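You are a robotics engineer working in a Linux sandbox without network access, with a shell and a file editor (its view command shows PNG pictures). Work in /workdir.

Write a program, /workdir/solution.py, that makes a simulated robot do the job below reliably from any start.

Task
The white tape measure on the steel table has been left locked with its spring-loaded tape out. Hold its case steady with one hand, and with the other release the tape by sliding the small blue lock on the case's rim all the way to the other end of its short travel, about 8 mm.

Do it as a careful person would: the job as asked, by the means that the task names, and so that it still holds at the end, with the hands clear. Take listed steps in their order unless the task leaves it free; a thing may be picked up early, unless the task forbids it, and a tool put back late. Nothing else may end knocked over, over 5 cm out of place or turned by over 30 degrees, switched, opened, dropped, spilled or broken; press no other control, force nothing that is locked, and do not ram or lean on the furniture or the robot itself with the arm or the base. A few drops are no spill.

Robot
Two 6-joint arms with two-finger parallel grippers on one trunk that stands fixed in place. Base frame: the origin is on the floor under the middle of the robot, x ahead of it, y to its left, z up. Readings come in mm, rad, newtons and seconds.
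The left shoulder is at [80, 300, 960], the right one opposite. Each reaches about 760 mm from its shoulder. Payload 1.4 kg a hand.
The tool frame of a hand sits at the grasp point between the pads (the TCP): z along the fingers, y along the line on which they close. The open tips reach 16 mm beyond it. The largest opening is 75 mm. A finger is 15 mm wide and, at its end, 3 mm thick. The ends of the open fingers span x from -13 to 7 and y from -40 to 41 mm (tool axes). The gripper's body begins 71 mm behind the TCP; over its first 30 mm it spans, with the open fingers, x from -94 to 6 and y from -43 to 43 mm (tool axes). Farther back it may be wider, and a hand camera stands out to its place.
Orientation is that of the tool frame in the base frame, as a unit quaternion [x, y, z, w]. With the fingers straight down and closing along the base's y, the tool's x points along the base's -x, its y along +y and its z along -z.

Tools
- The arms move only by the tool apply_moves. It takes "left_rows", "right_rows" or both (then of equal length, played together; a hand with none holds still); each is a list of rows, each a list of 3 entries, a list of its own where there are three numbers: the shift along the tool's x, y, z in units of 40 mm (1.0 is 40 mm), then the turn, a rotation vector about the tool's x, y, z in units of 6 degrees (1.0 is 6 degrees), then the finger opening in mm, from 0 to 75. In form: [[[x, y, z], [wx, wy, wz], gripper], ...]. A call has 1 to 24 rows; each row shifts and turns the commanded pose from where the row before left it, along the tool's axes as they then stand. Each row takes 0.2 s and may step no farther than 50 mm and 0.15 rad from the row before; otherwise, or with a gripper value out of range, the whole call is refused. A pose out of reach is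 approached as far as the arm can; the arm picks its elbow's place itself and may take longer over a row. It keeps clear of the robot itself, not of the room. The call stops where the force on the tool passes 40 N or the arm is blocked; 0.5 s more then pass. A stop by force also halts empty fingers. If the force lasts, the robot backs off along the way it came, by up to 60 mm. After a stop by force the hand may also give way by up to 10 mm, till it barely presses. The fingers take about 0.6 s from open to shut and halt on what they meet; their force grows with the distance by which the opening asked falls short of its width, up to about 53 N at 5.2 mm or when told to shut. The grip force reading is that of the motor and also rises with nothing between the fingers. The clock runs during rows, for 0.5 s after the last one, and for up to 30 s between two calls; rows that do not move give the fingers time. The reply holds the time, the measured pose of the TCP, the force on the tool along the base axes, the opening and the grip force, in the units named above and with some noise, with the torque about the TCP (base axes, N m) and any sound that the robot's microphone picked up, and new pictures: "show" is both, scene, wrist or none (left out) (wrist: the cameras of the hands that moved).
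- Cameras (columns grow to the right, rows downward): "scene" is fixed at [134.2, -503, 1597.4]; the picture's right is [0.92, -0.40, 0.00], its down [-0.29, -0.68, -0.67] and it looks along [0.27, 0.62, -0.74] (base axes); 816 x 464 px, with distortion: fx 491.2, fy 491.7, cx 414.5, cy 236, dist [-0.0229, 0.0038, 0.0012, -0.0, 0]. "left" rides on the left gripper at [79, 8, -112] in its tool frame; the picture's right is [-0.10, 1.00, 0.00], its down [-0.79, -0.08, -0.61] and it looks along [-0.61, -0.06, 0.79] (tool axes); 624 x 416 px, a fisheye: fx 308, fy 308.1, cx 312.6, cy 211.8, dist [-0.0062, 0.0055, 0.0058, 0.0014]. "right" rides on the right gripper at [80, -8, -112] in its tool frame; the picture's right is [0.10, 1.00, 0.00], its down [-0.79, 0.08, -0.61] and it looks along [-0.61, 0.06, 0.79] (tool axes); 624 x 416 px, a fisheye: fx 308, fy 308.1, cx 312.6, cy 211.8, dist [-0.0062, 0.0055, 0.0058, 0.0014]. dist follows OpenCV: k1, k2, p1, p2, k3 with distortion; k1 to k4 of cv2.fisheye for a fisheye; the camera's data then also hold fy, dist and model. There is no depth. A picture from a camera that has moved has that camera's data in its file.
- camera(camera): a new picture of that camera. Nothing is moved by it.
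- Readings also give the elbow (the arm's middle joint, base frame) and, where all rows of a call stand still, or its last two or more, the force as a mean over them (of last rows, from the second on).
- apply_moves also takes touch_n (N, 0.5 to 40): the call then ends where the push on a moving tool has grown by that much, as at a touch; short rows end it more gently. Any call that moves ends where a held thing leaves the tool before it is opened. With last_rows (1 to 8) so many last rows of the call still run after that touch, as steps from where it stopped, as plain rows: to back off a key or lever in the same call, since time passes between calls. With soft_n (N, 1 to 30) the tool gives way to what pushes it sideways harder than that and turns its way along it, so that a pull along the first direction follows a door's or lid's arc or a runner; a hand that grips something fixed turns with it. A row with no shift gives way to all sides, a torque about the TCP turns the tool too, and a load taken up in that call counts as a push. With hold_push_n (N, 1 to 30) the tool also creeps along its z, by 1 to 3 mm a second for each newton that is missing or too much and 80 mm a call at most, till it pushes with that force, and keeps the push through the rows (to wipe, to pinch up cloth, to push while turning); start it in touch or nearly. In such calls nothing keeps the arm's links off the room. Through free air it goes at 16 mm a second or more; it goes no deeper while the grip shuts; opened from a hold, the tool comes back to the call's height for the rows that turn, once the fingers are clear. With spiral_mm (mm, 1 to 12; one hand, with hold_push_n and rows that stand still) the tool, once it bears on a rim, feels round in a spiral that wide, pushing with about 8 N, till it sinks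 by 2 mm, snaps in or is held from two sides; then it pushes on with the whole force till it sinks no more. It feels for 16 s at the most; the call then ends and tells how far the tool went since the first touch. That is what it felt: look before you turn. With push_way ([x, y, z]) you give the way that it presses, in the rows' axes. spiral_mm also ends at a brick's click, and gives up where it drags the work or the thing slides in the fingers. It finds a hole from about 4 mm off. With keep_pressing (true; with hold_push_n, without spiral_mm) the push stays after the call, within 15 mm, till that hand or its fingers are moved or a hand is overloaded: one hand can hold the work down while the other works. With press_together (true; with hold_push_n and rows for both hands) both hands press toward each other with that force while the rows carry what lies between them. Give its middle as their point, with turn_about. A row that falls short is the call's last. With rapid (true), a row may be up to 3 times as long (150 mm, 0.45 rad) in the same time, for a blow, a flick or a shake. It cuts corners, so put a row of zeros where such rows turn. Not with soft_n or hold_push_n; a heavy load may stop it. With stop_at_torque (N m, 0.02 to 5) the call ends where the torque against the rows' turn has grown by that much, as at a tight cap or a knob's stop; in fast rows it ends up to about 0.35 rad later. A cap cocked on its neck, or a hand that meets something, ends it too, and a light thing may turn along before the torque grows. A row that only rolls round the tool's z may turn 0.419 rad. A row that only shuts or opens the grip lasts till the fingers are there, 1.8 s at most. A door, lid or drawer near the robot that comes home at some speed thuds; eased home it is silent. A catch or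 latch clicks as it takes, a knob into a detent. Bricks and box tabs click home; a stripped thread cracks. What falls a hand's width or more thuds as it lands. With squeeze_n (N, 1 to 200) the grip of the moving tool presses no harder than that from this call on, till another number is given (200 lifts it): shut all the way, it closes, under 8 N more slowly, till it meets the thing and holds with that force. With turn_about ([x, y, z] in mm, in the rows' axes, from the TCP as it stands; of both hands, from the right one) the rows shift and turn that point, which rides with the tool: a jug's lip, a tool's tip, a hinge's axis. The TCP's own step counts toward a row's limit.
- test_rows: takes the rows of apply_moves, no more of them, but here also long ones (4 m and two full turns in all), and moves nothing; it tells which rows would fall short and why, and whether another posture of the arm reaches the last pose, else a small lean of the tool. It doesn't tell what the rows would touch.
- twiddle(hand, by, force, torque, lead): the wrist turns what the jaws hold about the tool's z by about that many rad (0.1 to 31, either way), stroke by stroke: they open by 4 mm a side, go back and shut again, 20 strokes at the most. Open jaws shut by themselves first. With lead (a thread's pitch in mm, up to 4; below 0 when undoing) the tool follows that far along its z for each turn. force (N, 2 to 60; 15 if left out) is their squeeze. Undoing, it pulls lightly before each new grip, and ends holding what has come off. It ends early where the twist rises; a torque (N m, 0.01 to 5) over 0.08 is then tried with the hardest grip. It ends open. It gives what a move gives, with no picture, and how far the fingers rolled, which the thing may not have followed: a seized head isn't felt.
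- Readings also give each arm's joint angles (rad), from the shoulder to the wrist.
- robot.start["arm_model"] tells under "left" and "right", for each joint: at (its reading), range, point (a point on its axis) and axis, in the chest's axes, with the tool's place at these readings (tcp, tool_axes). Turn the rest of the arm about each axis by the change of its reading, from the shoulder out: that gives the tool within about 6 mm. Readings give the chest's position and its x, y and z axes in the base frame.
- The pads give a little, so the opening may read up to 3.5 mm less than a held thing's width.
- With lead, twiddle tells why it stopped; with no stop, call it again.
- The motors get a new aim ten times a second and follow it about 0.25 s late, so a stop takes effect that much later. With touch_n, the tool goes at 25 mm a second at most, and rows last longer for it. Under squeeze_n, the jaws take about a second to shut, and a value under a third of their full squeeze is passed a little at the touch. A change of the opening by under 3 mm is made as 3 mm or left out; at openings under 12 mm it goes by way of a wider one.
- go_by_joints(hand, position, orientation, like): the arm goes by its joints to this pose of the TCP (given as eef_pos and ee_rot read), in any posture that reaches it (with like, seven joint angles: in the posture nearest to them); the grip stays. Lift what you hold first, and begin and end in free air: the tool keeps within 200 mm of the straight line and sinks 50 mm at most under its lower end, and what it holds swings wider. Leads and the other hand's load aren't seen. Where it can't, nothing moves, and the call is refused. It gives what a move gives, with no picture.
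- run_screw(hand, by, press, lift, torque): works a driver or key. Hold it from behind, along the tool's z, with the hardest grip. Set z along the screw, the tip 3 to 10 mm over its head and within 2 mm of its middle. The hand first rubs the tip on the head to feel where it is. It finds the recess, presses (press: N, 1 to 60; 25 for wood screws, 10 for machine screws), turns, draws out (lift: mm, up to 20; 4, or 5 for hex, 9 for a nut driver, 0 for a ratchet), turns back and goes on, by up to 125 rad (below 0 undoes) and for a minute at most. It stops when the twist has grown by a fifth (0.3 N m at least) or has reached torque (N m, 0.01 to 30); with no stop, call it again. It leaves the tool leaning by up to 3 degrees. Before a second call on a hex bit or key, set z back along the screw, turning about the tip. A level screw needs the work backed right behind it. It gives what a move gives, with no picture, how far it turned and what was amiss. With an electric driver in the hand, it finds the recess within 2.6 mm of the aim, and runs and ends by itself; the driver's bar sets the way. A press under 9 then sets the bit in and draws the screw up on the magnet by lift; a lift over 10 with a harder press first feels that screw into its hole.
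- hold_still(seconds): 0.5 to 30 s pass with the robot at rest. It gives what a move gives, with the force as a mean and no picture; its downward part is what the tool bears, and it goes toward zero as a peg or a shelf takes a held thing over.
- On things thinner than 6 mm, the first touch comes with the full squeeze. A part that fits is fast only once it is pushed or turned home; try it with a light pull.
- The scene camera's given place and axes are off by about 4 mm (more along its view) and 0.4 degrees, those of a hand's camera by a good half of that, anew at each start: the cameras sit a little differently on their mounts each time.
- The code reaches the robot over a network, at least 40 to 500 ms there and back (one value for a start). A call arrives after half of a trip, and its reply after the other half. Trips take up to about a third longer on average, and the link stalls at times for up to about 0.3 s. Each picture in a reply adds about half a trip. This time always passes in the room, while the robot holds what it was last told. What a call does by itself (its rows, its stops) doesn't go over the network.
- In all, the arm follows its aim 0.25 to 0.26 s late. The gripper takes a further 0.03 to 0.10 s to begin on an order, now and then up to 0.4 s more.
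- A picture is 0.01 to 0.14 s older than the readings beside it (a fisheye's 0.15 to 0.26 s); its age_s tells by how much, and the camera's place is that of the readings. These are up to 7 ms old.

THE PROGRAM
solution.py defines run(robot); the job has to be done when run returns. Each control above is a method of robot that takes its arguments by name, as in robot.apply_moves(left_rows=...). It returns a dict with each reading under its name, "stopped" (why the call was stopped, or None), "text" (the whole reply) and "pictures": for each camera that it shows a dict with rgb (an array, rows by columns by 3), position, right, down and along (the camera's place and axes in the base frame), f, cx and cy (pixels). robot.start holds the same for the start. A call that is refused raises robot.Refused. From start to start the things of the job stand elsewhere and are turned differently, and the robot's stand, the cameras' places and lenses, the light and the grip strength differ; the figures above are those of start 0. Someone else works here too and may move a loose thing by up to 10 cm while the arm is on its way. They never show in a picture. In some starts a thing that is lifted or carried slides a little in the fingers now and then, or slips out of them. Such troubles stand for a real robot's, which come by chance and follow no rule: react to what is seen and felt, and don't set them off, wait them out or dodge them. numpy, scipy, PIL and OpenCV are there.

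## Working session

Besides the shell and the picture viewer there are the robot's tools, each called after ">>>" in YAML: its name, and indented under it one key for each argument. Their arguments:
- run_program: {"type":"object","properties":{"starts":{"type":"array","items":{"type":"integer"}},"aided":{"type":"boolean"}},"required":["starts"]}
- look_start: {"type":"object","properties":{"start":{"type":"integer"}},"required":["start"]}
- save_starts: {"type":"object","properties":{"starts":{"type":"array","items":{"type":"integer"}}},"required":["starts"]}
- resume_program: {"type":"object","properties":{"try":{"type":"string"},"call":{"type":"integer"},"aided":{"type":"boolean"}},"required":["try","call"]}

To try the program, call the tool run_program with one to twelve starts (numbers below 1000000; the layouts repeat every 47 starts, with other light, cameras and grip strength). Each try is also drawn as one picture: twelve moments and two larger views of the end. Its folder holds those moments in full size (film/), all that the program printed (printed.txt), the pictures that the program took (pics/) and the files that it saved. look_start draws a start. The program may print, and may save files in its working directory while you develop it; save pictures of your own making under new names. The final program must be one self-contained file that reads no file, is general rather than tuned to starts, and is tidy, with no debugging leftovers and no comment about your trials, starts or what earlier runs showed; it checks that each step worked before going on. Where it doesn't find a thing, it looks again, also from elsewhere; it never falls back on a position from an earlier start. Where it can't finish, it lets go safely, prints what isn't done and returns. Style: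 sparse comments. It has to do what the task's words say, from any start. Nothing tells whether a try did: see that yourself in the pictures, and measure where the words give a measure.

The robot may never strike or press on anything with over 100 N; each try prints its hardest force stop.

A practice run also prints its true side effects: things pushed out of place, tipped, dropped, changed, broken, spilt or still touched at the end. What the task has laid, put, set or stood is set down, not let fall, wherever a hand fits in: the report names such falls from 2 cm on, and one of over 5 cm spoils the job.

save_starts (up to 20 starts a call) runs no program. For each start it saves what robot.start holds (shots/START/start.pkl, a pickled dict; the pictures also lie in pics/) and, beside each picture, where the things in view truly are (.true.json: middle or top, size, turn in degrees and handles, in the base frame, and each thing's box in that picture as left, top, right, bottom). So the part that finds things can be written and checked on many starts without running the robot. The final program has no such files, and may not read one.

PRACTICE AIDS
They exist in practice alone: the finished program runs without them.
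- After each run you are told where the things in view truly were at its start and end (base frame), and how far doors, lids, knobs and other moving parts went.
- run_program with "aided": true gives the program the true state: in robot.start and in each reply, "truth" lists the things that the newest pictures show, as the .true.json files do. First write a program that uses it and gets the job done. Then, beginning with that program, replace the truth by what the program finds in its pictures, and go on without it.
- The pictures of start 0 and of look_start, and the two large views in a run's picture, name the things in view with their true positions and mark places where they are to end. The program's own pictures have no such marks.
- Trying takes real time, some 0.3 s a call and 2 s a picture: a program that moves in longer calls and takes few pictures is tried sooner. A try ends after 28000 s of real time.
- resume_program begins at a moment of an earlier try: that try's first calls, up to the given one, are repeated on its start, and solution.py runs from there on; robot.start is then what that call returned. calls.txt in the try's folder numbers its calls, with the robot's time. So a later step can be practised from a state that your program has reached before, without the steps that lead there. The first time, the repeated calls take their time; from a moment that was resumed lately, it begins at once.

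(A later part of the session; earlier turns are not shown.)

```bash
cd /workdir && sed -n 400,780p solution.py
```

```text
            np.add.at(kernel, cells, -side * weight / weight.sum())
            score += cv2.filter2D(slope, -1, kernel)
    scores, plane = scores[:, border:-border, border:-border], plane[border:-border, border:-border] * [1, 1, 0]
    found = []
    for _ in range(count):
        k, i, j = np.unravel_index(scores.argmax(), scores.shape)
        found.append(SimpleNamespace(p=p + R @ plane[i, j], R=R @ rotz(turns[k])))
        scores[:, max(i - 8, 0):i + 9, max(j - 8, 0):j + 9] = -1
    return found


def find_case(view):
    """The case's pose anywhere on the table, or None where the picture leaves it or its direction in doubt."""
    middle = np.array([560, 60, TABLE_Z + HALF[2]])
    for guess in search_case(view, middle, np.eye(3), 350, np.radians(np.arange(0, 360, 6)), 4):
        other, fit = sorted(fit_both_ways(view, guess), key=lambda f: f.edges)
        if fit.label >= 24 and fit.edges >= max(90, other.edges + 14):
            return SimpleNamespace(p=np.r_[fit.p[:2], middle[2]], R=rotz(yaw_of(fit.R)))


def lock_left(view, case):
    """How many mm the lock still has to go, or None where the picture doesn't show it well."""
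    eye = case.R.T @ (view.eye - case.p)
    around = LOCK_AT - [TRAVEL / 2, 0, 0]
    across = unit(np.cross(eye - around, [1, 0, 0]))
    along = unit(np.cross(across, eye - around))
    points = around + grid(np.arange(-26, 26.1, .5), np.arange(-12, 12.1, .5)) @ [along, across]
    colour = sample(view.rgb, view.pixel(case.p + points @ case.R.T)[None])[0].clip(0) + 8
    tint = np.log(colour[:, 2] / colour[:, 0])

    def entry(normals, extents):
        slope = (points - eye) @ normals.T
        t = (extents - normals @ eye) / np.where(slope == 0, 1e-9, slope)
        first, last = np.where(slope < 0, t, 0).max(1), np.where(slope < 0, np.inf, t).min(1)
        return np.where(first < last, first, np.inf)

    normals = directions(np.arange(0, 360, 15), (-90, 0, 30, 60, 90))
    on_case = entry(normals, case_extent(normals))
    normals, lefts = unit(grid(*[(-1, 0, 1)] * 3)[np.arange(27) != 13]), np.arange(-4, 12.1, .25)
    covers = np.array([entry(normals, lock_extent(normals) + (left - TRAVEL) * normals[:, 0] - .2) < on_case
                       for left in lefts])
    always, ever = covers[abs(lefts - TRAVEL / 2) <= TRAVEL / 2].all(0), covers.any(0)
    if always.sum() < 80 or ever.sum() < 1.35 * covers.sum(1).max():
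        return None
    plain, full = np.percentile(tint[~ever], 85), np.median(tint[always])
    blue = np.clip((tint - plain) / max(full - plain, .01), 0, 1)
    best = (covers @ (2 * blue - 1)).argmax()
    if full - plain > .1 and blue[covers[best] & ~always].mean() > .55 and blue[ever & ~covers[best]].mean() < .15:
        return lefts[best]


# Where the hands go

HOVER = 70.
LINK_MARGIN = 25.
PRESS = 26.
BRACE = .33  # the holding hand's push against the sliding one, for each newton it presses
AHEAD, OUT = np.eye(3)[:2]
PLAY = 5.  # mm between each open finger and the lock
OFF_WALL = .8  # mm between the fingers and the case's wall
NUDGE, STAND_OFF = 34., 12.
MIDDLE = np.array([480, 60, TABLE_Z + HALF[2]])


def first_touch(Rs, normal):
    """The corner of the shut finger tips that meets a face first, and how far it is ahead of the fingers behind it."""
    corners = finger_corners(0, 30)
    tips, behind = np.vstack(corners[:, :4]), np.vstack(corners[:, 4:])
    heights = normal @ Rs @ tips.T
    return tips[heights.argmin(1)], (normal @ Rs @ behind.T).min(1) - heights.min(1)


def wrist_turns(hand, case, step):
    """Tool orientations that the wrist can take at the case, in case axes."""
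    toward = case.p - shoulder(hand)
    pitch, yaw, roll = np.radians(grid(np.arange(100, 191, step), np.arange(-72, 73, 1.5 * step),
                                       np.arange(-108, 109, 2 * step))).T
    turns = Rot.from_euler('YXZ', np.c_[pitch, yaw, roll]).as_matrix()
    return case.R.T @ rotz(np.arctan2(toward[1], toward[0])) @ turns


def within_joints(hand, case, Rs):
    return Rs[joint_room(inverse(hand, case.p, case.R @ Rs)[0]) > -.25]


def short(value, least, ample):
    return np.where(value < least, np.inf, (np.maximum(ample - value, 0) / (ample - least)) ** 2)


def rate_postures(hand, case, p, R, opening):
    """Cost of tool poses in case axes by reach, room over the table and the camera's view."""
    q, spare = inverse(hand, case.p + p @ case.R.T, case.R @ R)
    centres, radii = body_balls(hand, q, opening)
    local = (centres[:, 16:] - case.p) @ case.R
    room = [np.linalg.norm(local - np.clip(local, *box), axis=-1) for box in ((-HALF, HALF), TAPE)]
    room = (np.min([centres[:, 16:, 2] - case.p[2] + HALF[2], *room], 0) - radii[16:]).min(1)
    view = np.degrees(np.arcsin(unit(p + R @ CAMERA - HALF[2] * UP)[:, 2]))
    reach = short(spare, 9, 40) + short(spare, 9, 18) / 2 + short(joint_room(q), .06, .35)
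    return q, reach + short(room, 10, 40) + short(view, 8, 45)


def best_of(count, cost, **fields):
    keep = np.argsort(cost)[:count]
    keep = keep[np.isfinite(cost[keep])]
    return dict(cost=cost[keep], **{name: np.asarray(value)[keep] for name, value in fields.items()})


def lock_overlap(p, Rs):
    """How deep within both pads lies a part of the lock that they can hold by.

    That is an edge, or an end that the pad meets squarely enough. The top or bottom will do for the leading pad,
    as the grip then squeezes the lock on.
    """
    spots = grid(np.linspace(-1, 1, 5), [1], np.linspace(-1, 1, 5))
    u, v, w = np.moveaxis((LOCK_AT + LOCK_HALF * spots - p[:, None]) @ Rs - TIP, -1, 0)
    inside = np.min([-w, 7.5 - u, (u + 6 - .91 * w) / 1.35, w + 26], 0)
    overlaps = []
    for s in (-1, 1):
        toward = s * Rs[:, None, :, 1]
        flat = np.trunc(spots) * toward > .78
        on_edge = s * v == (s * v).max(1, keepdims=True)
        square = (toward[..., 2] < .22) & (toward[..., 2] * Rs[:, 1:2, 2] < .17)
        holds = on_edge | flat[..., 0] & square | flat[..., 2] & (toward[..., 0] < 0)
        overlaps.append(np.where(holds, inside, -9).max(1))
    return np.min(overlaps, 0)


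def slide_poses(hand, case):
    """Poses with the lock between the open fingers and their edges close to the case's wall."""
    z = np.tile(directions(np.arange(-200, 21, 4), np.arange(-86, -13, 3)), (2, 1))
    y = unit(np.cross(z, OUT)) * np.repeat([1, -1], len(z) // 2)[:, None]
    Rs = within_joints(hand, case, np.stack([np.cross(y, z), y, z], -1))
    down, closing = unit(Rs[:, :, 2] * [1, 0, 1]), Rs[:, :, 1] * np.where(Rs[:, 2:, 1] < 0, -1, 1)
    opening = 2 * (lock_extent(closing) - closing @ LOCK_AT + PLAY)
    parts = [finger_corners(d, d + 30, opening).reshape(len(Rs), -1, 3) @ Rs.swapaxes(1, 2) for d in (0, 30)]
    normals = directions(np.arange(60, 121, 5), np.arange(-8, 89, 4))
    apart = [case_extent(normals) + TRAVEL * np.maximum(normals[:, 0], 0) - (part @ normals.T).min(1) for part in parts]
    lowest = np.min([part[..., 2].min(1) for part in parts], 0)
    found = []
    for depth in np.arange(-4, 16, 1.5):
        p = (LOCK_AT + depth * down - Rs @ TIP) * [1, 0, 1]
        lift = np.clip((1 - p[:, 2] - lowest - HALF[2]) / (closing[:, 2] + .01), 0, PLAY)
        p += lift[:, None] * closing
        p[:, 1] = np.max([((a + OFF_WALL - p @ normals.T) / normals[:, 1]).min(1) for a in apart], 0)
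        q, cost = rate_postures(hand, case, p, Rs, 0)
        spare = inverse(hand, case.p + (p - (TRAVEL + 5) * AHEAD) @ case.R.T, case.R @ Rs)[1]
        cost += 3 * short(lock_overlap(p, Rs), 1.5, 6.5) + short(lock_overlap(p - 4 * down, Rs), -2.5, 6.5)
        cost += 2 * short(spare, 5, 25) + short(PLAY - lift, 2, PLAY)
        cost += np.clip(5 - p[:, 2] - lowest - HALF[2], 0, 4) / 10
        found.append((cost, p, q))
    cost, p, q = (np.array(x) for x in zip(*found))
    pick = cost.argmin(0), np.arange(len(Rs))
    return best_of(250, cost[pick], p=p[pick], R=Rs, q=q[pick], opening=opening)


def hold_poses(hand, case):
    """Poses with both finger tips, or else the shut fingers, on the case's top; near the lock they hold it best."""
    heading, tilt = np.radians(grid(np.arange(0, 360, 10), np.arange(-30, 43, 6))).T
    level = Rot.from_euler('ZY', np.c_[heading, np.pi - tilt]).as_matrix()
    found = []
    for Rs, opening in ((level, 40.), (wrist_turns(hand, case, 9), 0.)):
        Rs = within_joints(hand, case, Rs[first_touch(Rs, UP)[1] > 2])
        foot = first_touch(Rs, UP)[0] * [1, opening == 0, 1]
        spread = opening / 2 * abs(Rs[:, :, 1] @ RIM_NORMAL.T)
        for x, y in grid((-20, -8, 4, 16), (-18, -6, 6, 18)):
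            point = np.tile([x, y, HALF[2]], (len(Rs), 1))
            p = point - (Rs * foot[:, None]).sum(-1)
            q, cost = rate_postures(hand, case, p, Rs, opening)
            press = np.minimum(PRESS, bearable(hand, q, foot, case.R @ (BRACE * AHEAD - UP)))
            firmness = press * 52 / (58 - y) * (1.3 if opening else 1)
            inset = (case_extent(RIM_NORMAL) - point @ RIM_NORMAL.T - spread).min(1)
            cost += 5 * short(firmness, 0, 28) + short(inset, 10, 20) + ((x + 8) / 45) ** 2 + (1 + Rs[:, 2, 2]) ** 2
            found.append(best_of(35, cost, p=p, R=Rs, q=q, foot=foot, point=point, opening=np.full(len(Rs), opening)))
    return {name: np.concatenate([f[name] for f in found]) for name in found[0]}


def balls_on_case(hand, q, opening, case):
    centres, radii = body_balls(hand, q, opening)
    return ((centres - case.p) @ case.R).astype(np.float32), radii + LINK_MARGIN * (radii > 40)


def best_pair(holder, holds, slider, slides, cases):
    """The cheapest holding and sliding poses that leave each other room, with their cost."""
    best = np.inf, None, None
    if not len(holds['cost']):
        return best
    centres, radii = balls_on_case(holder, holds['q'], 0, cases[holder])
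    for opening in set(holds['opening']) - {0}:
        these = holds['opening'] == opening
        centres[these] = balls_on_case(holder, holds['q'][these], opening, cases[holder])[0]
    for i in np.argsort(slides['cost']):
        if slides['cost'][i] + holds['cost'].min() > best[0]:
            break
        q = slides['q'][i]
        loaded = q + give(slider, q, TIP, -8 * cases[slider].R[:, 0])
        way_in = np.vstack([raised(slider, q, h) for h in (0, 30, HOVER)] + [loaded])
        moving = balls_on_case(slider, way_in, slides['opening'][i], cases[slider])[0]
        shifts = TRAVEL * AHEAD, 20 * slides['R'][i, :, 2] - 4 * OUT
        room = np.min([gap((c, radii), (centres, radii)) for c in (*moving[:3], *(moving[0] - s for s in shifts))]
                      + [gap((moving[3, radii > 35], radii[radii > 35]), (centres, radii)) + 10], 0)
        cost = slides['cost'][i] + holds['cost'] + np.where(room < 4, np.inf, 2 * (np.maximum(35 - room, 0) / 30) ** 2)
        j = cost.argmin()
        if cost[j] < best[0]:
            best = (cost[j], SimpleNamespace(hand=holder, **{k: v[j] for k, v in holds.items()}),
                    SimpleNamespace(hand=slider, **{k: v[i] for k, v in slides.items()}))
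    return best


def unlike(poses, hand, liked, shunned=()):
    """Add a cost for turning away from a liked pose and for being near one that failed."""
    if liked and liked.hand == hand:
        poses['cost'] += np.minimum(angle_between(poses['R'], liked.R) - .5, 0)
    for pose in shunned:
        poses['cost'] += (pose.hand == hand) * 3 * np.exp(-(angle_between(poses['R'], pose.R) / .3) ** 2)
    return poses


def plan(cases, shunned=(), hold=None, slide=None, held_at=None):
    """The cost of the best holding and sliding poses, and these; cases holds the case's pose as each arm has it.

    Poses like hold and slide are preferred; held_at is the holding arm's posture once it presses.
    """
    pairs = []
    for holder, slider in (('left', 'right'), ('right', 'left')):
        if held_at is None:
            holds = unlike(hold_poses(holder, cases[holder]), holder, hold)
        elif holder == hold.hand:
            holds = dict(cost=np.zeros(1), q=held_at[None], opening=np.array([hold.opening]))
        else:
            continue
        slides = unlike(slide_poses(slider, cases[slider]), slider, slide, shunned)
        pairs.append(best_pair(holder, holds, slider, slides, cases))
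    return min(pairs, key=lambda pair: pair[0])


def nudged(case, spot, normal):
    """Where the case goes when a finger pushes in this spot of its wall."""
    R = rotz(NUDGE * np.cross(normal, spot)[2] / (GYRATION ** 2 + spot @ spot))
    return SimpleNamespace(p=case.p + case.R @ (spot - NUDGE * normal - R @ spot), R=case.R @ R)


def nudge_pose(hand, case, spot, normal):
    Rs = wrist_turns(hand, case, 9)
    foot, lead = first_touch(Rs, normal)
    p = spot - (Rs * foot[:, None]).sum(-1)
    cost = sum(rate_postures(hand, case, p + d * normal, Rs, 0)[1] for d in (STAND_OFF, -NUDGE / 4)) / 2
    cost += short(first_touch(Rs, UP)[1], 2, 12) + short(lead, -4, 6)
    i = cost.argmin()
    return SimpleNamespace(hand=hand, cost=cost[i], p=p[i] + STAND_OFF * normal, R=Rs[i], normal=normal)


def plan_nudge(cases):
    """The push that brings the case best within reach of both hands, and the cost of the job after it.

    It goes only toward the middle between the arms, where there is more table.
    """
    best, case = (np.inf, None), cases['left']
    for spot, normal in zip(RIM[::3] + 4 * UP, RIM_NORMAL[::3]):
        shift, toward = nudged(case, spot, normal).p - case.p, MIDDLE - case.p
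        if min(shift[:2] * np.sign(toward[:2])) < -5 or min(np.linalg.norm(spot - [LOCK_AT, TAPE_EXIT], axis=1)) < 20:
            continue
        pose = min((nudge_pose(hand, cases[hand], spot, normal) for hand in SIDE), key=lambda pose: pose.cost)
        if np.isfinite(pose.cost):
            cost = plan({hand: nudged(cases[hand], spot, normal) for hand in SIDE})[0]
            cost = min(cost, 30 - shift @ unit(toward) / 4) + pose.cost / 3
            best = min(best, (cost, pose), key=lambda option: option[0])
    return best


def lowest_tip(p, R):
    return (p + R @ TIP)[..., 2] - 40 * abs(R[..., 2, 1])


def lookout(hand, case):
    """The cost and the posture of this hand's best view of the lock."""
    Rs = wrist_turns(hand, case, 9)
    sight = Rs @ unit([-.35, 0, .94])
    found = []
    for distance in (230, 290):
        p = LOCK_AT - distance * sight - Rs @ CAMERA
        q, cost = rate_postures(hand, case, p, Rs, 75)
        cost += 8 * (1 + sight @ [0, .55, .83]) + distance / 300 + np.where(lowest_tip(p, Rs) > HALF[2] + 38, 0, np.inf)
        found.append((cost.min(), q[cost.argmin()]))
    return min(found, key=lambda f: f[0])


# Moving

RUN_UP = np.array([.010, .006, .008, .010, .012, .012])  # rad
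SQUEEZE = 11.  # N
LOOKING_BEND = .5  # rad; with a straighter elbow the readings are far off


def near(case, other, mm, degrees):
    return np.linalg.norm(case.p - other.p) < mm and angle_between(case.R, other.R) < np.radians(degrees)


class Arm:
    def __init__(self, robot, hand, both):
        self.robot, self.hand, self.both = robot, hand, both
        self.read(robot.start)
        self.aim, self.opening, self.squeeze = (self.p, self.R), 75., SQUEEZE
        self.sag, self.caution = np.zeros(6), 0.
        self.home = raised(hand, self.q, 90)[0]
        stated = View(robot.start['pictures'][hand])
        p, R = robot.start[hand + '_eef_pos'], Rot.from_quat(robot.start[hand + '_ee_rot']).as_matrix()
        self.camera_place, self.camera_axes = R.T @ (stated.eye - p), R.T @ stated.axes
        self.mounts = []
        self.case = None
        self.down = False
        self.mounted(robot.start['pictures'][hand])

    def read(self, reply):
        self.q = np.delete(reply[self.hand + '_joint angles'], 2)
        (self.p,), (self.R,) = forward(self.hand, self.q)
        self.width = reply[self.hand + '_gripper_width']

    def aimed(self):
        return inverse(self.hand, *self.aim)[0][0]

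    def rows_to(self, aim, goal, step, ease):
        start = inverse(self.hand, *aim)[0][0]
        ps, Rs = forward(self.hand, np.linspace(start, goal, 21))
        length, turn = np.linalg.norm(np.diff(ps, axis=0), axis=1).max(), angle_between(Rs[1:], Rs[:-1]).max()
        t = np.linspace(1, 0, int(20 * ease * max(length / step, turn / .12)) + ease + 1)[1:, None]
        for p, R in zip(*forward(self.hand, goal + (start - goal) * t ** ease)):
            turn = Rot.from_matrix(aim[1].T @ R).as_rotvec(degrees=True)
            yield [(aim[1].T @ (p - aim[0]) / 40).tolist(), (turn / 6).tolist(), self.opening], (p, R)
            aim = p, R

    def play(self, postures, step=25., still=1, ease=2):
        """Lead the commanded pose through these postures, straight in joint space."""
        path = [(None, self.aim)]
        postures = np.clip(np.atleast_2d(postures), JOINT_LOW + [.02, .02, .25, .02, .02, .02], JOINT_HIGH - .02)
        for i, goal in enumerate(postures, 1):
            path += self.rows_to(path[-1][1], goal, step, ease if i == len(postures) else 1)
        for i in range(1, len(path), 24 - still):
            rows, aims = zip(*path[i:i + 24 - still])
            rest = [[[0, 0, 0], [0, 0, 0], self.opening]] * still * (aims[-1] is path[-1][1])
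            order = {self.hand + '_rows': [*rows, *rest]}
            if 'fall short' in self.robot.test_rows(**order)['text']:
                raise Unreachable(f"the {self.hand} arm can't go where it should")
            reply = self.robot.apply_moves(**order, squeeze_n=self.squeeze)
            self.aim = aims[-1]
            for arm in self.both:
                arm.read(reply)
                if reply['stopped']:
                    arm.aim = arm.p, arm.R
            if 'blocked' in (reply['stopped'] or ''):
                self.caution += 7
            if reply['stopped'] or 'out of reach' in reply['text']:
                self.aim = self.p, self.R
                raise Setback(f"the {self.hand} arm was held up: {reply['stopped'] or 'out of reach'}")

    def grip(self, opening):
        self.opening = float(opening)
        self.play(self.aimed(), still=8)

    def move(self, q, via=(), step=25.):
        """Go to a posture in free air, aiming past it by what each joint's friction holds back."""
        way = np.clip((q - (via[-1] if len(via) else self.q)) / .003, -1, 1)
        self.play([*via, q + self.sag + way * FRICTION_LAG], step)

    def settle(self, q, approach):
        """End at a posture by this last stretch (case axes), with a run-up so that the joints' lag and play repeat."""
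        (p,), (R,) = forward(self.hand, q)
        stretch = q - inverse(self.hand, p - self.case.R @ approach, R)[0][0]
        way = np.where(stretch < 0, -1, 1)
        before, lag = q + self.sag - way * np.maximum(abs(stretch), RUN_UP), way * FRICTION_LAG
        self.play([before - lag] * 3 + [before + lag, q + self.sag + lag], 12.)

    def push(self, q, point, force):
        """Bear on a point (tool axes) at posture q through the joints' give; gives the force (case axes) it could."""
        shares = np.linspace(1, 0, 101)
        aims = q + self.sag + shares[:, None] * give(self.hand, q, point, self.case.R @ force)
        lags = np.linalg.norm(forward(self.hand, aims)[0] - self.p, axis=1)
        i = np.argmax((lags < most_give(shares * np.linalg.norm(force)) - self.caution) | (shares == 0))
        self.play(aims[i], 12., ease=1)
        return shares[i] * force

    def relax(self):
```

```bash
cd /workdir && sed -n 780,1122p solution.py
```

```text
    def relax(self):
        self.push(self.q, TIP, 0 * UP)

    def posture(self, p, R, height=0, least_bend=0.):
        q = inverse(self.hand, self.case.p + self.case.R @ p, self.case.R @ R, least_bend)[0]
        return raised(self.hand, q, height)[0]

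    def on_case(self, point):
        return self.case.R.T @ (self.p + self.R @ point - self.case.p)

    def mounted(self, picture):
        view = View(picture)
        view.eye, view.axes = self.p + self.R @ self.camera_place, self.R @ self.camera_axes
        if self.width > 73 or not self.mounts:
            self.mounts.append(mount_error(view, self.p, self.R, self.width))
        surest = max(share for _, share in self.mounts)
        view.eye = view.eye + self.R @ np.median([error for error, share in self.mounts if share > .85 * surest], 0)
        for finger in finger_corners(0, 50, self.width):
            view.hide(self.p + finger @ self.R.T)
        return view

    def view(self):
        return self.mounted(self.robot.camera(camera=self.hand)['pictures'][self.hand])

    def look(self, doubt=12):
        """Find the case within about doubt mm of where it was, else twice as far; gives lock_left for that picture."""
        for doubt in (doubt, 2 * doubt):
            view = self.view()
            turns, levels = np.radians(4 * np.arange(-(doubt // 10), doubt // 10 + 1)), min(doubt // 15, 4)
            guesses = [self.case]
            for height in 15 * np.arange(-levels, levels + 1):
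                count = 2 if height == 0 else 1
                guesses += search_case(view, self.case.p + height * UP, self.case.R, doubt, turns, count)
            fits = [fit_case(view, guess, self.case.R, doubt / np.array([12, 12, 8, 7])) for guess in guesses]
            fit = max(fits, key=lambda f: f.edges + f.label)
            clear = fit.edges >= 62 + doubt / 8 and fit.label >= 12 and near(fit, self.case, 1.6 * doubt, doubt / 1.5)
            if clear and doubt > 50 and np.diff([way.edges for way in fit_both_ways(view, fit)])[0] > 10:
                raise Setback('the tape measure lies the other way round')
            if clear or fit.edges >= 34 and near(fit, self.case, 6, 3):
                self.case = fit
                return lock_left(view, fit)
        raise Setback("the tape measure isn't where it was")

    def reach(self, p, R, approach, within, height=0, slack=8.):
        """Go to a pose in case axes, or this high over it, and mend the miss by looking.

        within is the miss aimed at, in mm along each axis; slack is how much more will do in the end.
        """
        for eased in np.linspace(0, 1, 5):
            q = self.posture(p, R, height)
            self.settle(q, approach)
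            self.sag = np.clip(self.sag + np.clip(.6 * (q - self.q), -.008, .008), -.025, .025)
            self.look()
            (goal,), (axes,) = forward(self.hand, self.posture(p, R, height))
            miss = self.case.R.T @ (goal - self.p + (axes - self.R) @ TIP)
            if np.linalg.norm(miss / np.add(within, slack * eased ** 3)) < 1:
                return
        raise Setback(f"the {self.hand} hand doesn't settle where it should")


# The job

ATTEMPTS = 7
AWKWARD, MOST_NUDGES = 6.5, 2
FORCE_STEP, MOST_FORCE = 1., 18.  # N
THINNEST = 10.  # mm between the fingers while they have the lock
DONE_WITHIN = .5, .8, 2.  # mm of the lock's travel, by how often its stop has been felt


def squeeze_for(slide, force=0., weight=0.):
    """The lock's ends take a hard grip; taken by its top and bottom it would be squeezed out of the finger tips."""
    by_ends = np.interp(abs(slide.R[0, 1]), (.6, .85), (0, 1))
    return max(SQUEEZE + 9 * by_ends, 1.2 * np.hypot(force, by_ends * weight) + 2)


class Job:
    def __init__(self, robot):
        self.robot, self.troubles = robot, (Setback, robot.Refused)
        self.arms = {}
        self.arms.update({hand: Arm(robot, hand, self.arms.values()) for hand in SIDE})
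        self.order = list(self.arms.values())  # the sliding arm comes first
        self.misses = self.nudges = self.stops_felt = 0
        self.tried, self.unused = [], [robot.start['pictures']['scene']]
        self.holding = self.pinching = None
        self.left = TRAVEL
        self.moved_at = None

    def cases(self):
        return {hand: arm.case for hand, arm in self.arms.items()}

    def travel(self, arm, goal):
        """Move between two postures in free air, over the tape measure and round the other arm."""
        other = next(a for a in self.order if a is not arm)
        obstacle = body_balls(other.hand, other.q, other.opening)
        t = np.linspace(0, 1, 41)[:, None]
        paths = []
        for aside, lift in grid((0, .15, .35), (0, .12, .25, .45)):
            path = arm.q + (goal - arm.q) * t - np.sin(np.pi * t) * [aside, lift, 0, 0, 0, 0]
            centres, radii = body_balls(arm.hand, path, arm.opening)
            room, low = gap((centres[:, None], radii), obstacle)[:, 0], (centres[..., 2] - radii).min(1)
            clear = min(room.min() - min(20, room[0], room[-1]), low.min() - min(TABLE_Z + 70, low[0], low[-1]))
            paths.append((min(clear + 2, 0) - aside - lift, path))
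        path = max(paths, key=lambda x: x[0])[1]
        arm.move(goal, path[5:-1:5], 35.)

    def hover(self, pose):
        arm = self.arms[pose.hand]
        self.travel(arm, arm.posture(pose.p, pose.R, HOVER, LOOKING_BEND))
        return arm

    def go_home(self):
        for arm in self.order:
            arm.sag = np.zeros(6)
            self.travel(arm, arm.home)
            arm.grip(75)
            arm.view()

    def views_of_table(self):
        if self.unused:
            yield View(self.unused.pop())
        if self.misses < 2:
            yield View(self.robot.camera(camera='scene')['pictures']['scene'])
        for inward in (.6, .15):
            for arm in self.order:
                self.travel(arm, np.array([inward, .2, 1.25, 1.1, np.pi / 2, 0]))
                view = arm.view()
                self.travel(arm, arm.home)
                yield view

    def survey(self):
        case = next(filter(None, map(find_case, self.views_of_table())), None)
        if case is None:
            raise Setback("the tape measure wasn't found")
        for arm in self.order:
            arm.case = case

    def first_look(self, pose):
        """Find the case from well off this pose and then from just over it, as the readings err with the posture."""
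        arm = self.arms[pose.hand]
        p = -(115 + 30 * (self.misses % 3)) * pose.R[:, 2]
        self.travel(arm, arm.posture(p, pose.R, max(95 - lowest_tip(p, pose.R), 0), LOOKING_BEND))
        self.misses += 1
        arm.look(60)
        self.misses = 0
        self.hover(pose).look(25)
        return arm

    def nudge(self, pose):
        """Push the case a little way over the table with the shut fingers."""
        arm = self.first_look(pose)
        arm.opening, arm.down = 0., True
        for height, within in ((35, 8), (0, 5)):
            arm.reach(pose.p, pose.R, -8 * UP, within, height, slack=4)
        before, way = arm.case, 6.
        self.nudges += 1
        while way < STAND_OFF + NUDGE + 10 and near(arm.case, before, NUDGE - 2, 16):
            way += np.clip(NUDGE - 2 - np.linalg.norm(arm.case.p - before.p), 3, 6)
            p, R = before.p + before.R @ (pose.p - way * pose.normal), before.R @ pose.R
            arm.move(inverse(arm.hand, p, R)[0][0], step=6.)
            arm.look(20)
        arm.move(inverse(arm.hand, p + STAND_OFF * before.R @ pose.normal, R)[0][0], step=10.)
        self.let_go()

    def choose(self):
        """Plan for both hands, each after its own look; a case that lies too awkwardly is first pushed nearer."""
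        self.go_home()
        self.survey()
        cost, hold, slide = plan(self.cases(), self.tried)
        if np.isfinite(cost) and (cost < AWKWARD + 2 or self.nudges):
            slider = self.first_look(slide)
            self.travel(slider, slider.home)
            self.order.sort(key=lambda arm: arm is slider)
            if not near(self.first_look(hold).case, slider.case, 75, 20):
                raise Setback('the tape measure has been moved')
            cost, hold, slide = plan(self.cases(), self.tried, hold, slide)
        if np.isinf(cost) and self.nudges < MOST_NUDGES or cost > AWKWARD and not self.nudges:
            after, pose = plan_nudge(self.cases())
            if after < cost - 2:
                self.go_home()
                self.nudge(pose)
                return self.choose()
        if np.isinf(cost):
            raise Setback("the hands can't both reach the tape measure")
        self.order = [self.arms[slide.hand], self.arms[hold.hand]]
        self.travel(self.order[0], self.order[0].home)
        return hold, slide

    def press(self, brace=0., toward=AHEAD):
        hold, arm = self.holding, self.order[1]
        force = min(brace, BRACE * hold.force) * unit(toward) - hold.force * UP
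        return -arm.push(arm.posture(hold.p, hold.R), hold.foot, force)[2]

    def hold(self, hold):
        """Set the fingers on the case's top and press it to the table."""
        arm = self.hover(hold)
        arm.look(25)
        self.holding, arm.opening, arm.down = hold, float(hold.opening), True
        arm.reach(hold.p, hold.R, -8 * UP, 10, height=28)
        arm.reach(hold.p, hold.R, -8 * UP, 4, height=8, slack=4)
        arm.settle(arm.posture(hold.p, hold.R, -2), -8 * UP)
        for hold.force in (4, 12, PRESS):
            hold.force = self.press()
            arm.look()
            miss = arm.on_case(hold.foot) - hold.point
            if abs(miss[2] + 1.5) > 3.5 or np.linalg.norm(miss) > 12:
                raise Setback("the hand isn't on top of the case")

    def pinch(self, slide):
        """Bring the open fingers round the lock, close to the case's wall, and shut them on it."""
        slider, holder = self.order
        self.hover(slide).look(20)
        cost, _, slide = plan(self.cases(), self.tried, self.holding, slide, holder.q)
        if np.isinf(cost):
            raise Setback('the holding hand leaves no way to the lock')
        self.hover(slide).look(20)
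        self.tried.append(slide)
        self.pinching, slider.opening, slider.down = slide, float(slide.opening), True
        p, way = slide.p - (TRAVEL - self.left) * AHEAD, unit(slide.R[:, 2] - .25 * OUT)
        slider.reach(p - 22 * way, slide.R, 8 * way, 4, height=22)
        slider.reach(p - 22 * way, slide.R, 8 * way, 2)
        slider.reach(p, slide.R, 18 * way, (2.5, 1.6, 2.5), slack=2.5)
        slider.squeeze = squeeze_for(slide)
        slider.grip(0)
        slider.look()
        if not THINNEST < slider.width < slide.opening - PLAY:
            raise Setback("the lock isn't between the fingers")

    def draw(self, posture, point, force, turned):
        """Draw at the lock, braced by the holding hand.

        The sliding hand adds what weight it can to that hand's, and draws more toward it as the case begins to turn.
        """
        arm, hold = self.order[0], self.holding
        pull = -force * AHEAD - np.clip(np.degrees(turned) - 1, 0, force / 2) * (hold.point[0] < 0) * OUT
        weights = np.linspace(np.clip(2.5 * force - .6 * hold.force - 2, 0, max(7, 1.2 * force)), 0, 40)
        room = bearable(arm.hand, posture[None], point, (pull - weights[:, None] * UP) @ arm.case.R.T)
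        weight = weights[np.argmax((room > 1.25) | (weights == 0))]
        arm.squeeze = squeeze_for(self.pinching, force, weight)
        arm.push(posture, point, pull - weight * UP)
        with suppress(Unreachable):
            self.press(.6 * (force - 1), -pull)

    def slide(self):
        """Draw the lock along, harder whenever it stands still, till it is at its stop."""
        arm, slide = self.order[0], self.pinching
        before, p, R, start, width, way = arm.case, arm.p, arm.R, arm.on_case(TIP), arm.width, self.left
        point = R.T @ (before.p + before.R @ (LOCK_AT - (TRAVEL - way) * AHEAD) - p)
        closing = slide.R[:, 1] * np.sign(slide.R[0, 1])
        force, gone, zero, off = 2, 0, 0, 0 * AHEAD
        while force < MOST_FORCE:
            posture = inverse(arm.hand, p + off[0] * before.R[:, 0], R)[0][0]
            self.draw(posture, point, force, yaw_of(before.R.T @ arm.case.R))
            seen = arm.look()
            off = arm.on_case(TIP) - start
            drawn = ((width - arm.width) / 2 - off @ closing) / closing[0]
            zero = min(zero, drawn)
            last, gone = gone, min(drawn - zero, way)
            if -off[0] > TRAVEL + 6 or np.linalg.norm(off[1:]) > 8 or arm.width < THINNEST:
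                raise Setback('the fingers slipped off the lock')
            self.left = way - gone
            home = seen is not None and max(seen, self.left) <= DONE_WITHIN[0]
            extra = 0 if home else np.interp(self.left, (.7, 2.5, TRAVEL), (1, 4, 7))
            if gone > last + .8:
                self.moved_at = force
            elif self.moved_at and force >= self.moved_at + extra:
                return
            else:
                force += FORCE_STEP
            if not near(arm.case, before, 14, 8):
                raise Setback('the case slipped')
        raise Setback("the lock doesn't give")

    def withdraw(self):
        """Take the load off the lock, open the fingers and draw them back while the case is still held."""
        arm, slide = self.order[0], self.pinching
        for step in (arm.relax, self.press, lambda: arm.grip(slide.opening + 2)):
            with suppress(*self.troubles):
                step()
        if arm.width < slide.opening - PLAY:
            arm.grip(slide.opening + 2)
        p = arm.on_case(0 * TIP)
        for back, out in ((6, 8), (24, 8)):
            arm.move(arm.posture(p - back * slide.R[:, 2] + out * OUT, slide.R), step=15.)

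    def let_go(self):
        if self.pinching:
            with suppress(*self.troubles):
                self.withdraw()
        for arm in self.order:
            arm.squeeze = SQUEEZE
            if arm.down:
                with suppress(*self.troubles):
                    arm.relax()
                with suppress(*self.troubles):
                    arm.move(raised(arm.hand, arm.q, HOVER)[0])
                    arm.down = False
        self.holding = self.pinching = None

    def see_lock(self):
        """How far the lock still has to go, seen with both hands clear of the case; None if neither camera sees it."""
        self.go_home()
        lookouts = [(*lookout(arm.hand, arm.case), arm) for arm in self.order]
        for cost, q, arm in sorted(lookouts, key=lambda option: option[0]):
            left = None
            if np.isfinite(cost):
                with suppress(*self.troubles):
                    self.travel(arm, q)
                    left = arm.look(40)
                self.travel(arm, arm.home)
            if left is not None:
                return np.clip(left, 0, TRAVEL)

    def attempt(self):
        """Hold, slide and let go; tells whether the lock is at its stop, as seen or else as felt in sliding it."""
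        felt = False
        try:
            hold, slide = self.choose()
            self.hold(hold)
            self.pinch(slide)
            self.slide()
            felt = True
        except self.troubles as why:
            print(f'Setback: {why}.')
        finally:
            touched = self.pinching is not None
            self.let_go()
        seen = self.see_lock() if touched else None
        if seen is not None:
            self.left = seen
        self.stops_felt += felt
        return (felt or seen is not None) and self.left <= DONE_WITHIN[min(self.stops_felt, 2)]


def run(robot):
    job = Job(robot)
    for _ in range(ATTEMPTS):
        try:
            if job.attempt():
                print('The lock is at the other end of its travel.')
                return
        except job.troubles as why:
            print(f'Setback: {why}.')
    print(f"Not done: the lock isn't known to be at its stop; it may have {job.left:.0f} mm to go.")
```

>>> run_program:
  starts: [258,259,260,261,262,263,264,265,266,267,268,269]
  aided: false

```text
start 258: the program ran to its end; ended at 146 s after 133 calls; force stops 0; side effects: none; picture: runs/038_start258/film.png
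truly, at the start (base frame, mm): second tape measure middle [601.0, 121.0, 885.0], turned 40.0 degrees; second tape lock slider middle [585.0, 162.0, 885.0], slid to 8.0 (shut 0.0, open 8.0); second fourth tape length middle [657.0, 126.0, 885.0], slid to 35.5 (shut 0.0, open 220.0); second tape hook middle [709.0, 167.0, 885.0], slid to 90.5 (shut 0.0, open 275.0)
truly, at the end (base frame, mm): second tape measure middle [601.0, 121.0, 885.0], turned 40.0 degrees; second tape lock slider middle [579.0, 157.0, 885.0], slid to 0.0 (shut 0.0, open 8.0); second tape hook middle [640.0, 109.0, 885.0], slid to -0.0 (shut 0.0, open 275.0)
truly, parts that move: second tape lock slider slides from 0 (shut) to 8 (open) mm: 8 at the start, 0 to 8 on the way, 0 at the end; second fourth tape length slides from 0 (shut) to 220 (open) mm: 35.5 at the start, -0 to 35.5 on the way, -0 at the end; second tape hook slides from 0 (shut) to 275 (open) mm: 90.5 at the start, -0 to 90.5 on the way, -0 at the end
The lock is at the other end of its travel.

start 259: the program ran to its end; ended at 167 s after 159 calls; force stops 0; side effects: none; picture: runs/038_start259/film.png
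truly, at the start (base frame, mm): second tape measure middle [588.0, 194.0, 885.0], turned -165.0 degrees; second tape lock slider middle [585.0, 150.0, 885.0], slid to 8.0 (shut 0.0, open 8.0); second tape hook middle [470.0, 198.0, 885.0], slid to 90.5 (shut 0.0, open 275.0); second fourth tape length middle [535.0, 213.0, 885.0], slid to 35.5 (shut 0.0, open 220.0)
truly, at the end (base frame, mm): second tape measure middle [588.0, 194.0, 885.0], turned -164.0 degrees; second tape lock slider middle [593.0, 152.0, 885.0], slid to 0.0 (shut 0.0, open 8.0); second tape hook middle [558.0, 221.0, 885.0], slid to -0.0 (shut 0.0, open 275.0)
truly, parts that move: second tape lock slider slides from 0 (shut) to 8 (open) mm: 8 at the start, -0 to 8 on the way, 0 at the end; second tape hook slides from 0 (shut) to 275 (open) mm: 90.5 at the start, -0 to 90.5 on the way, -0 at the end; second fourth tape length slides from 0 (shut) to 220 (open) mm: 35.5 at the start, -0 to 35.5 on the way, -0 at the end
The lock is at the other end of its travel.

start 260: the program ran to its end; ended at 181 s after 140 calls; force stops 0; side effects: none; picture: runs/038_start260/film.png
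truly, at the start (base frame, mm): second tape measure middle [527.0, 143.0, 885.0], turned 38.0 degrees; second tape lock slider middle [512.0, 185.0, 885.0], slid to 8.0 (shut 0.0, open 8.0); second fourth tape length middle [584.0, 146.0, 885.0], slid to 35.5 (shut 0.0, open 220.0); second tape hook middle [637.0, 186.0, 885.0], slid to 90.5 (shut 0.0, open 275.0)
truly, at the end (base frame, mm): second tape measure middle [527.0, 143.0, 885.0], turned 39.0 degrees; second tape lock slider middle [505.0, 179.0, 885.0], slid to 0.0 (shut 0.0, open 8.0); second tape hook middle [566.0, 130.0, 885.0], slid to -0.0 (shut 0.0, open 275.0)
truly, parts that move: second tape lock slider slides from 0 (shut) to 8 (open) mm: 8 at the start, -0 to 8 on the way, 0 at the end; second fourth tape length slides from 0 (shut) to 220 (open) mm: 35.5 at the start, -0 to 35.5 on the way, -0 at the end; second tape hook slides from 0 (shut) to 275 (open) mm: 90.5 at the start, -0 to 90.5 on the way, -0 at the end
The lock is at the other end of its travel.

start 261: the program ran to its end; ended at 170 s after 149 calls; force stops 0; side effects: none; picture: runs/038_start261/film.png
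truly, at the start (base frame, mm): second tape measure middle [620.0, 31.0, 885.0], turned 66.0 degrees; second tape lock slider middle [587.0, 61.0, 885.0], slid to 8.0 (shut 0.0, open 8.0); second tape hook middle [697.0, 120.0, 885.0], slid to 90.5 (shut 0.0, open 275.0); second fourth tape length middle [668.0, 60.0, 885.0], slid to 35.5 (shut 0.0, open 220.0)
truly, at the end (base frame, mm): second tape measure middle [620.0, 31.0, 885.0], turned 67.0 degrees; second tape lock slider middle [584.0, 53.0, 885.0], slid to 0.0 (shut 0.0, open 8.0); second tape hook middle [660.0, 37.0, 885.0], slid to -0.0 (shut 0.0, open 275.0)
truly, parts that move: second tape lock slider slides from 0 (shut) to 8 (open) mm: 8 at the start, -0 to 8 on the way, 0 at the end; second tape hook slides from 0 (shut) to 275 (open) mm: 90.5 at the start, -0 to 90.5 on the way, -0 at the end; second fourth tape length slides from 0 (shut) to 220 (open) mm: 35.5 at the start, -0 to 35.5 on the way, -0 at the end
The lock is at the other end of its travel.

start 262: the program ran to its end; ended at 185 s after 177 calls; force stops 0; side effects: none; picture: runs/038_start262/film.png
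truly, at the start (base frame, mm): second tape measure middle [541.0, 277.0, 885.0], turned -49.0 degrees; second tape lock slider middle [582.0, 294.0, 885.0], slid to 8.0 (shut 0.0, open 8.0); second fourth tape length middle [547.0, 221.0, 885.0], slid to 35.5 (shut 0.0, open 220.0); second tape hook middle [589.0, 169.0, 885.0], slid to 90.5 (shut 0.0, open 275.0)
truly, at the end (base frame, mm): second tape measure middle [538.0, 280.0, 885.0], turned -44.0 degrees; second tape lock slider middle [572.0, 306.0, 885.0], slid to 0.0 (shut 0.0, open 8.0); second tape hook middle [530.0, 240.0, 885.0], slid to -0.0 (shut 0.0, open 275.0)
truly, parts that move: second tape lock slider slides from 0 (shut) to 8 (open) mm: 8 at the start, -0 to 8 on the way, 0 at the end; second fourth tape length slides from 0 (shut) to 220 (open) mm: 35.5 at the start, -0 to 35.5 on the way, -0 at the end; second tape hook slides from 0 (shut) to 275 (open) mm: 90.5 at the start, -0 to 90.5 on the way, -0 at the end
The lock is at the other end of its travel.

start 263: the program ran to its end; ended at 159 s after 160 calls; force stops 0; side effects: none; picture: runs/038_start263/film.png
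truly, at the start (base frame, mm): second tape measure middle [513.0, 52.0, 885.0], turned -54.0 degrees; second tape lock slider middle [555.0, 65.0, 885.0], slid to 8.0 (shut 0.0, open 8.0); second tape hook middle [551.0, -59.0, 885.0], slid to 90.5 (shut 0.0, open 275.0); second first tape length middle [493.0, 24.0, 885.0], slid to -0.0 (shut 0.0, open 55.0); second fourth tape length middle [514.0, -5.0, 885.0], slid to 35.5 (shut 0.0, open 220.0)
truly, at the end (base frame, mm): second tape measure middle [513.0, 52.0, 885.0], turned -54.0 degrees; second tape lock slider middle [550.0, 72.0, 885.0], slid to 0.0 (shut 0.0, open 8.0); second tape hook middle [498.0, 14.0, 885.0], slid to -0.0 (shut 0.0, open 275.0)
truly, parts that move: second tape lock slider slides from 0 (shut) to 8 (open) mm: 8 at the start, -0 to 8 on the way, 0 at the end; second tape hook slides from 0 (shut) to 275 (open) mm: 90.5 at the start, -0 to 90.5 on the way, -0 at the end; second first tape length slides from 0 (shut) to 55 (open) mm: -0 at the start, -0 to -0 on the way, -0 at the end; second fourth tape length slides from 0 (shut) to 220 (open) mm: 35.5 at the start, -0 to 35.5 on the way, -0 at the end
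The lock is at the other end of its travel.

start 264: the program ran to its end; ended at 150 s after 142 calls; force stops 0; side effects: none; picture: runs/038_start264/film.png
truly, at the start (base frame, mm): second tape measure middle [541.0, 99.0, 885.0], turned -98.0 degrees; second tape lock slider middle [581.0, 79.0, 885.0], slid to 8.0 (shut 0.0, open 8.0); second first tape length middle [507.0, 92.0, 885.0], slid to -0.0 (shut 0.0, open 55.0); second fourth tape length middle [503.0, 57.0, 885.0], slid to 35.5 (shut 0.0, open 220.0); second tape hook middle [492.0, -8.0, 885.0], slid to 90.5 (shut 0.0, open 275.0)
truly, at the end (base frame, mm): second tape measure middle [541.0, 99.0, 885.0], turned -97.0 degrees; second tape lock slider middle [582.0, 88.0, 885.0], slid to 0.0 (shut 0.0, open 8.0); second tape hook middle [504.0, 82.0, 885.0], slid to -0.0 (shut 0.0, open 275.0)
truly, parts that move: second tape lock slider slides from 0 (shut) to 8 (open) mm: 8 at the start, -0 to 8 on the way, 0 at the end; second first tape length slides from 0 (shut) to 55 (open) mm: -0 at the start, -0 to -0 on the way, -0 at the end; second fourth tape length slides from 0 (shut) to 220 (open) mm: 35.5 at the start, -0 to 35.5 on the way, -0 at the end; second tape hook slides from 0 (shut) to 275 (open) mm: 90.5 at the start, -0 to 90.5 on the way, -0 at the end; second third tape length slides from 0 (shut) to 165 (open) mm: -0 at the start, -0 to -0 on the way, -0 at the end
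The lock is at the other end of its travel.

start 265: the program ran to its end; ended at 378 s after 251 calls; force stops 0; side effects: none; picture: runs/038_start265/film.png
truly, at the start (base frame, mm): second tape measure middle [584.0, 244.0, 885.0], turned -123.0 degrees; second tape lock slider middle [611.0, 209.0, 885.0], slid to 8.0 (shut 0.0, open 8.0); second fourth tape length middle [531.0, 223.0, 885.0], slid to 35.5 (shut 0.0, open 220.0); second tape hook middle [494.0, 168.0, 885.0], slid to 90.5 (shut 0.0, open 275.0)
truly, at the end (base frame, mm): second tape measure middle [565.0, 222.0, 885.0], turned -128.0 degrees; second tape lock slider middle [594.0, 191.0, 885.0], slid to 0.0 (shut 0.0, open 8.0); second tape hook middle [524.0, 226.0, 885.0], slid to -0.0 (shut 0.0, open 275.0)
truly, parts that move: second tape lock slider slides from 0 (shut) to 8 (open) mm: 8 at the start, -0 to 8 on the way, 0 at the end; second fourth tape length slides from 0 (shut) to 220 (open) mm: 35.5 at the start, -0 to 35.5 on the way, -0 at the end; second tape hook slides from 0 (shut) to 275 (open) mm: 90.5 at the start, -0 to 90.5 on the way, -0 at the end; second first tape length slides from 0 (shut) to 55 (open) mm: -0 at the start, -0 to -0 on the way, -0 at the end; second third tape length slides from 0 (shut) to 165 (open) mm: -0 at the start, -0 to -0 on the way, -0 at the end
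The lock is at the other end of its travel.

start 266: the program ran to its end; ended at 185 s after 132 calls; force stops 0; side effects: none; picture: runs/038_start266/film.png
truly, at the start (base frame, mm): second tape measure middle [520.0, -26.0, 885.0], turned 173.0 degrees; second tape lock slider middle [501.0, -66.0, 885.0], slid to 8.0 (shut 0.0, open 8.0); second tape hook middle [412.0, 22.0, 885.0], slid to 90.5 (shut 0.0, open 275.0); second fourth tape length middle [478.0, 12.0, 885.0], slid to 35.5 (shut 0.0, open 220.0); second first tape length middle [513.0, 8.0, 885.0], slid to -0.0 (shut 0.0, open 55.0)
truly, at the end (base frame, mm): second tape measure middle [520.0, -26.0, 885.0], turned 174.0 degrees; second tape lock slider middle [510.0, -67.0, 885.0], slid to 0.0 (shut 0.0, open 8.0); second tape hook middle [502.0, 11.0, 885.0], slid to -0.0 (shut 0.0, open 275.0)
truly, parts that move: second tape lock slider slides from 0 (shut) to 8 (open) mm: 8 at the start, -0 to 8 on the way, 0 at the end; second tape hook slides from 0 (shut) to 275 (open) mm: 90.5 at the start, -0 to 90.5 on the way, -0 at the end; second fourth tape length slides from 0 (shut) to 220 (open) mm: 35.5 at the start, -0 to 35.5 on the way, -0 at the end; second first tape length slides from 0 (shut) to 55 (open) mm: -0 at the start, -0 to -0 on the way, -0 at the end
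The lock is at the other end of its travel.

start 267: the program ran to its end; ended at 162 s after 131 calls; force stops 0; side effects: none; picture: runs/038_start267/film.png
truly, at the start (base frame, mm): second tape measure middle [485.0, 185.0, 885.0], turned 132.0 degrees; second tape lock slider middle [444.0, 168.0, 885.0], slid to 8.0 (shut 0.0, open 8.0); second tape hook middle [436.0, 292.0, 885.0], slid to 90.5 (shut 0.0, open 275.0); second fourth tape length middle [478.0, 241.0, 885.0], slid to 35.5 (shut 0.0, open 220.0)
truly, at the end (base frame, mm): second tape measure middle [485.0, 185.0, 885.0], turned 132.0 degrees; second tape lock slider middle [450.0, 161.0, 885.0], slid to 0.0 (shut 0.0, open 8.0)
truly, parts that move: second tape lock slider slides from 0 (shut) to 8 (open) mm: 8 at the start, -0 to 8 on the way, 0 at the end; second tape hook slides from 0 (shut) to 275 (open) mm: 90.5 at the start, -0 to 90.5 on the way, -0 at the end; second fourth tape length slides from 0 (shut) to 220 (open) mm: 35.5 at the start, -0 to 35.5 on the way, -0 at the end
The lock is at the other end of its travel.

start 268: the program ran to its end; ended at 198 s after 182 calls; force stops 0; side effects: none; picture: runs/038_start268/film.png
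truly, at the start (base frame, mm): second tape measure middle [638.0, 12.0, 885.0], turned 129.0 degrees; second tape lock slider middle [597.0, -4.0, 885.0], slid to 8.0 (shut 0.0, open 8.0); second tape hook middle [594.0, 121.0, 885.0], slid to 90.5 (shut 0.0, open 275.0); second fourth tape length middle [634.0, 69.0, 885.0], slid to 35.5 (shut 0.0, open 220.0)
truly, at the end (base frame, mm): second tape measure middle [638.0, 12.0, 885.0], turned 130.0 degrees; second tape lock slider middle [602.0, -11.0, 885.0], slid to 0.0 (shut 0.0, open 8.0)
truly, parts that move: second tape lock slider slides from 0 (shut) to 8 (open) mm: 8 at the start, -0 to 8 on the way, 0 at the end; second tape hook slides from 0 (shut) to 275 (open) mm: 90.5 at the start, -0 to 90.5 on the way, -0 at the end; second fourth tape length slides from 0 (shut) to 220 (open) mm: 35.5 at the start, -0 to 35.5 on the way, -0 at the end; second first tape length slides from 0 (shut) to 55 (open) mm: -0 at the start, -0 to -0 on the way, -0 at the end; second third tape length slides from 0 (shut) to 165 (open) mm: -0 at the start, -0 to -0 on the way, -0 at the end
The lock is at the other end of its travel.

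start 269: the program ran to its end; ended at 197 s after 146 calls; force stops 0; side effects: none; picture: runs/038_start269/film.png
truly, at the start (base frame, mm): second tape measure middle [631.0, 31.0, 885.0], turned 24.0 degrees; second tape lock slider middle [626.0, 75.0, 885.0], slid to 8.0 (shut 0.0, open 8.0); second fourth tape length middle [687.0, 21.0, 885.0], slid to 35.5 (shut 0.0, open 220.0); second tape hook middle [748.0, 46.0, 885.0], slid to 90.5 (shut 0.0, open 275.0)
truly, at the end (base frame, mm): second tape measure middle [630.0, 24.0, 885.0], turned 42.0 degrees; second tape lock slider middle [607.0, 60.0, 885.0], slid to 0.1 (shut 0.0, open 8.0); second tape hook middle [670.0, 14.0, 885.0], slid to -0.0 (shut 0.0, open 275.0)
truly, parts that move: second tape lock slider slides from 0 (shut) to 8 (open) mm: 8 at the start, -0 to 8 on the way, 0.1 at the end; second fourth tape length slides from 0 (shut) to 220 (open) mm: 35.5 at the start, -0 to 35.5 on the way, -0 at the end; second tape hook slides from 0 (shut) to 275 (open) mm: 90.5 at the start, -0 to 90.5 on the way, -0 at the end
Setback: the left arm was held up: stopped in row 2 (left hand): the held thing left the tool; the commanded pose is now the measured one.
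The lock is at the other end of its travel.
```

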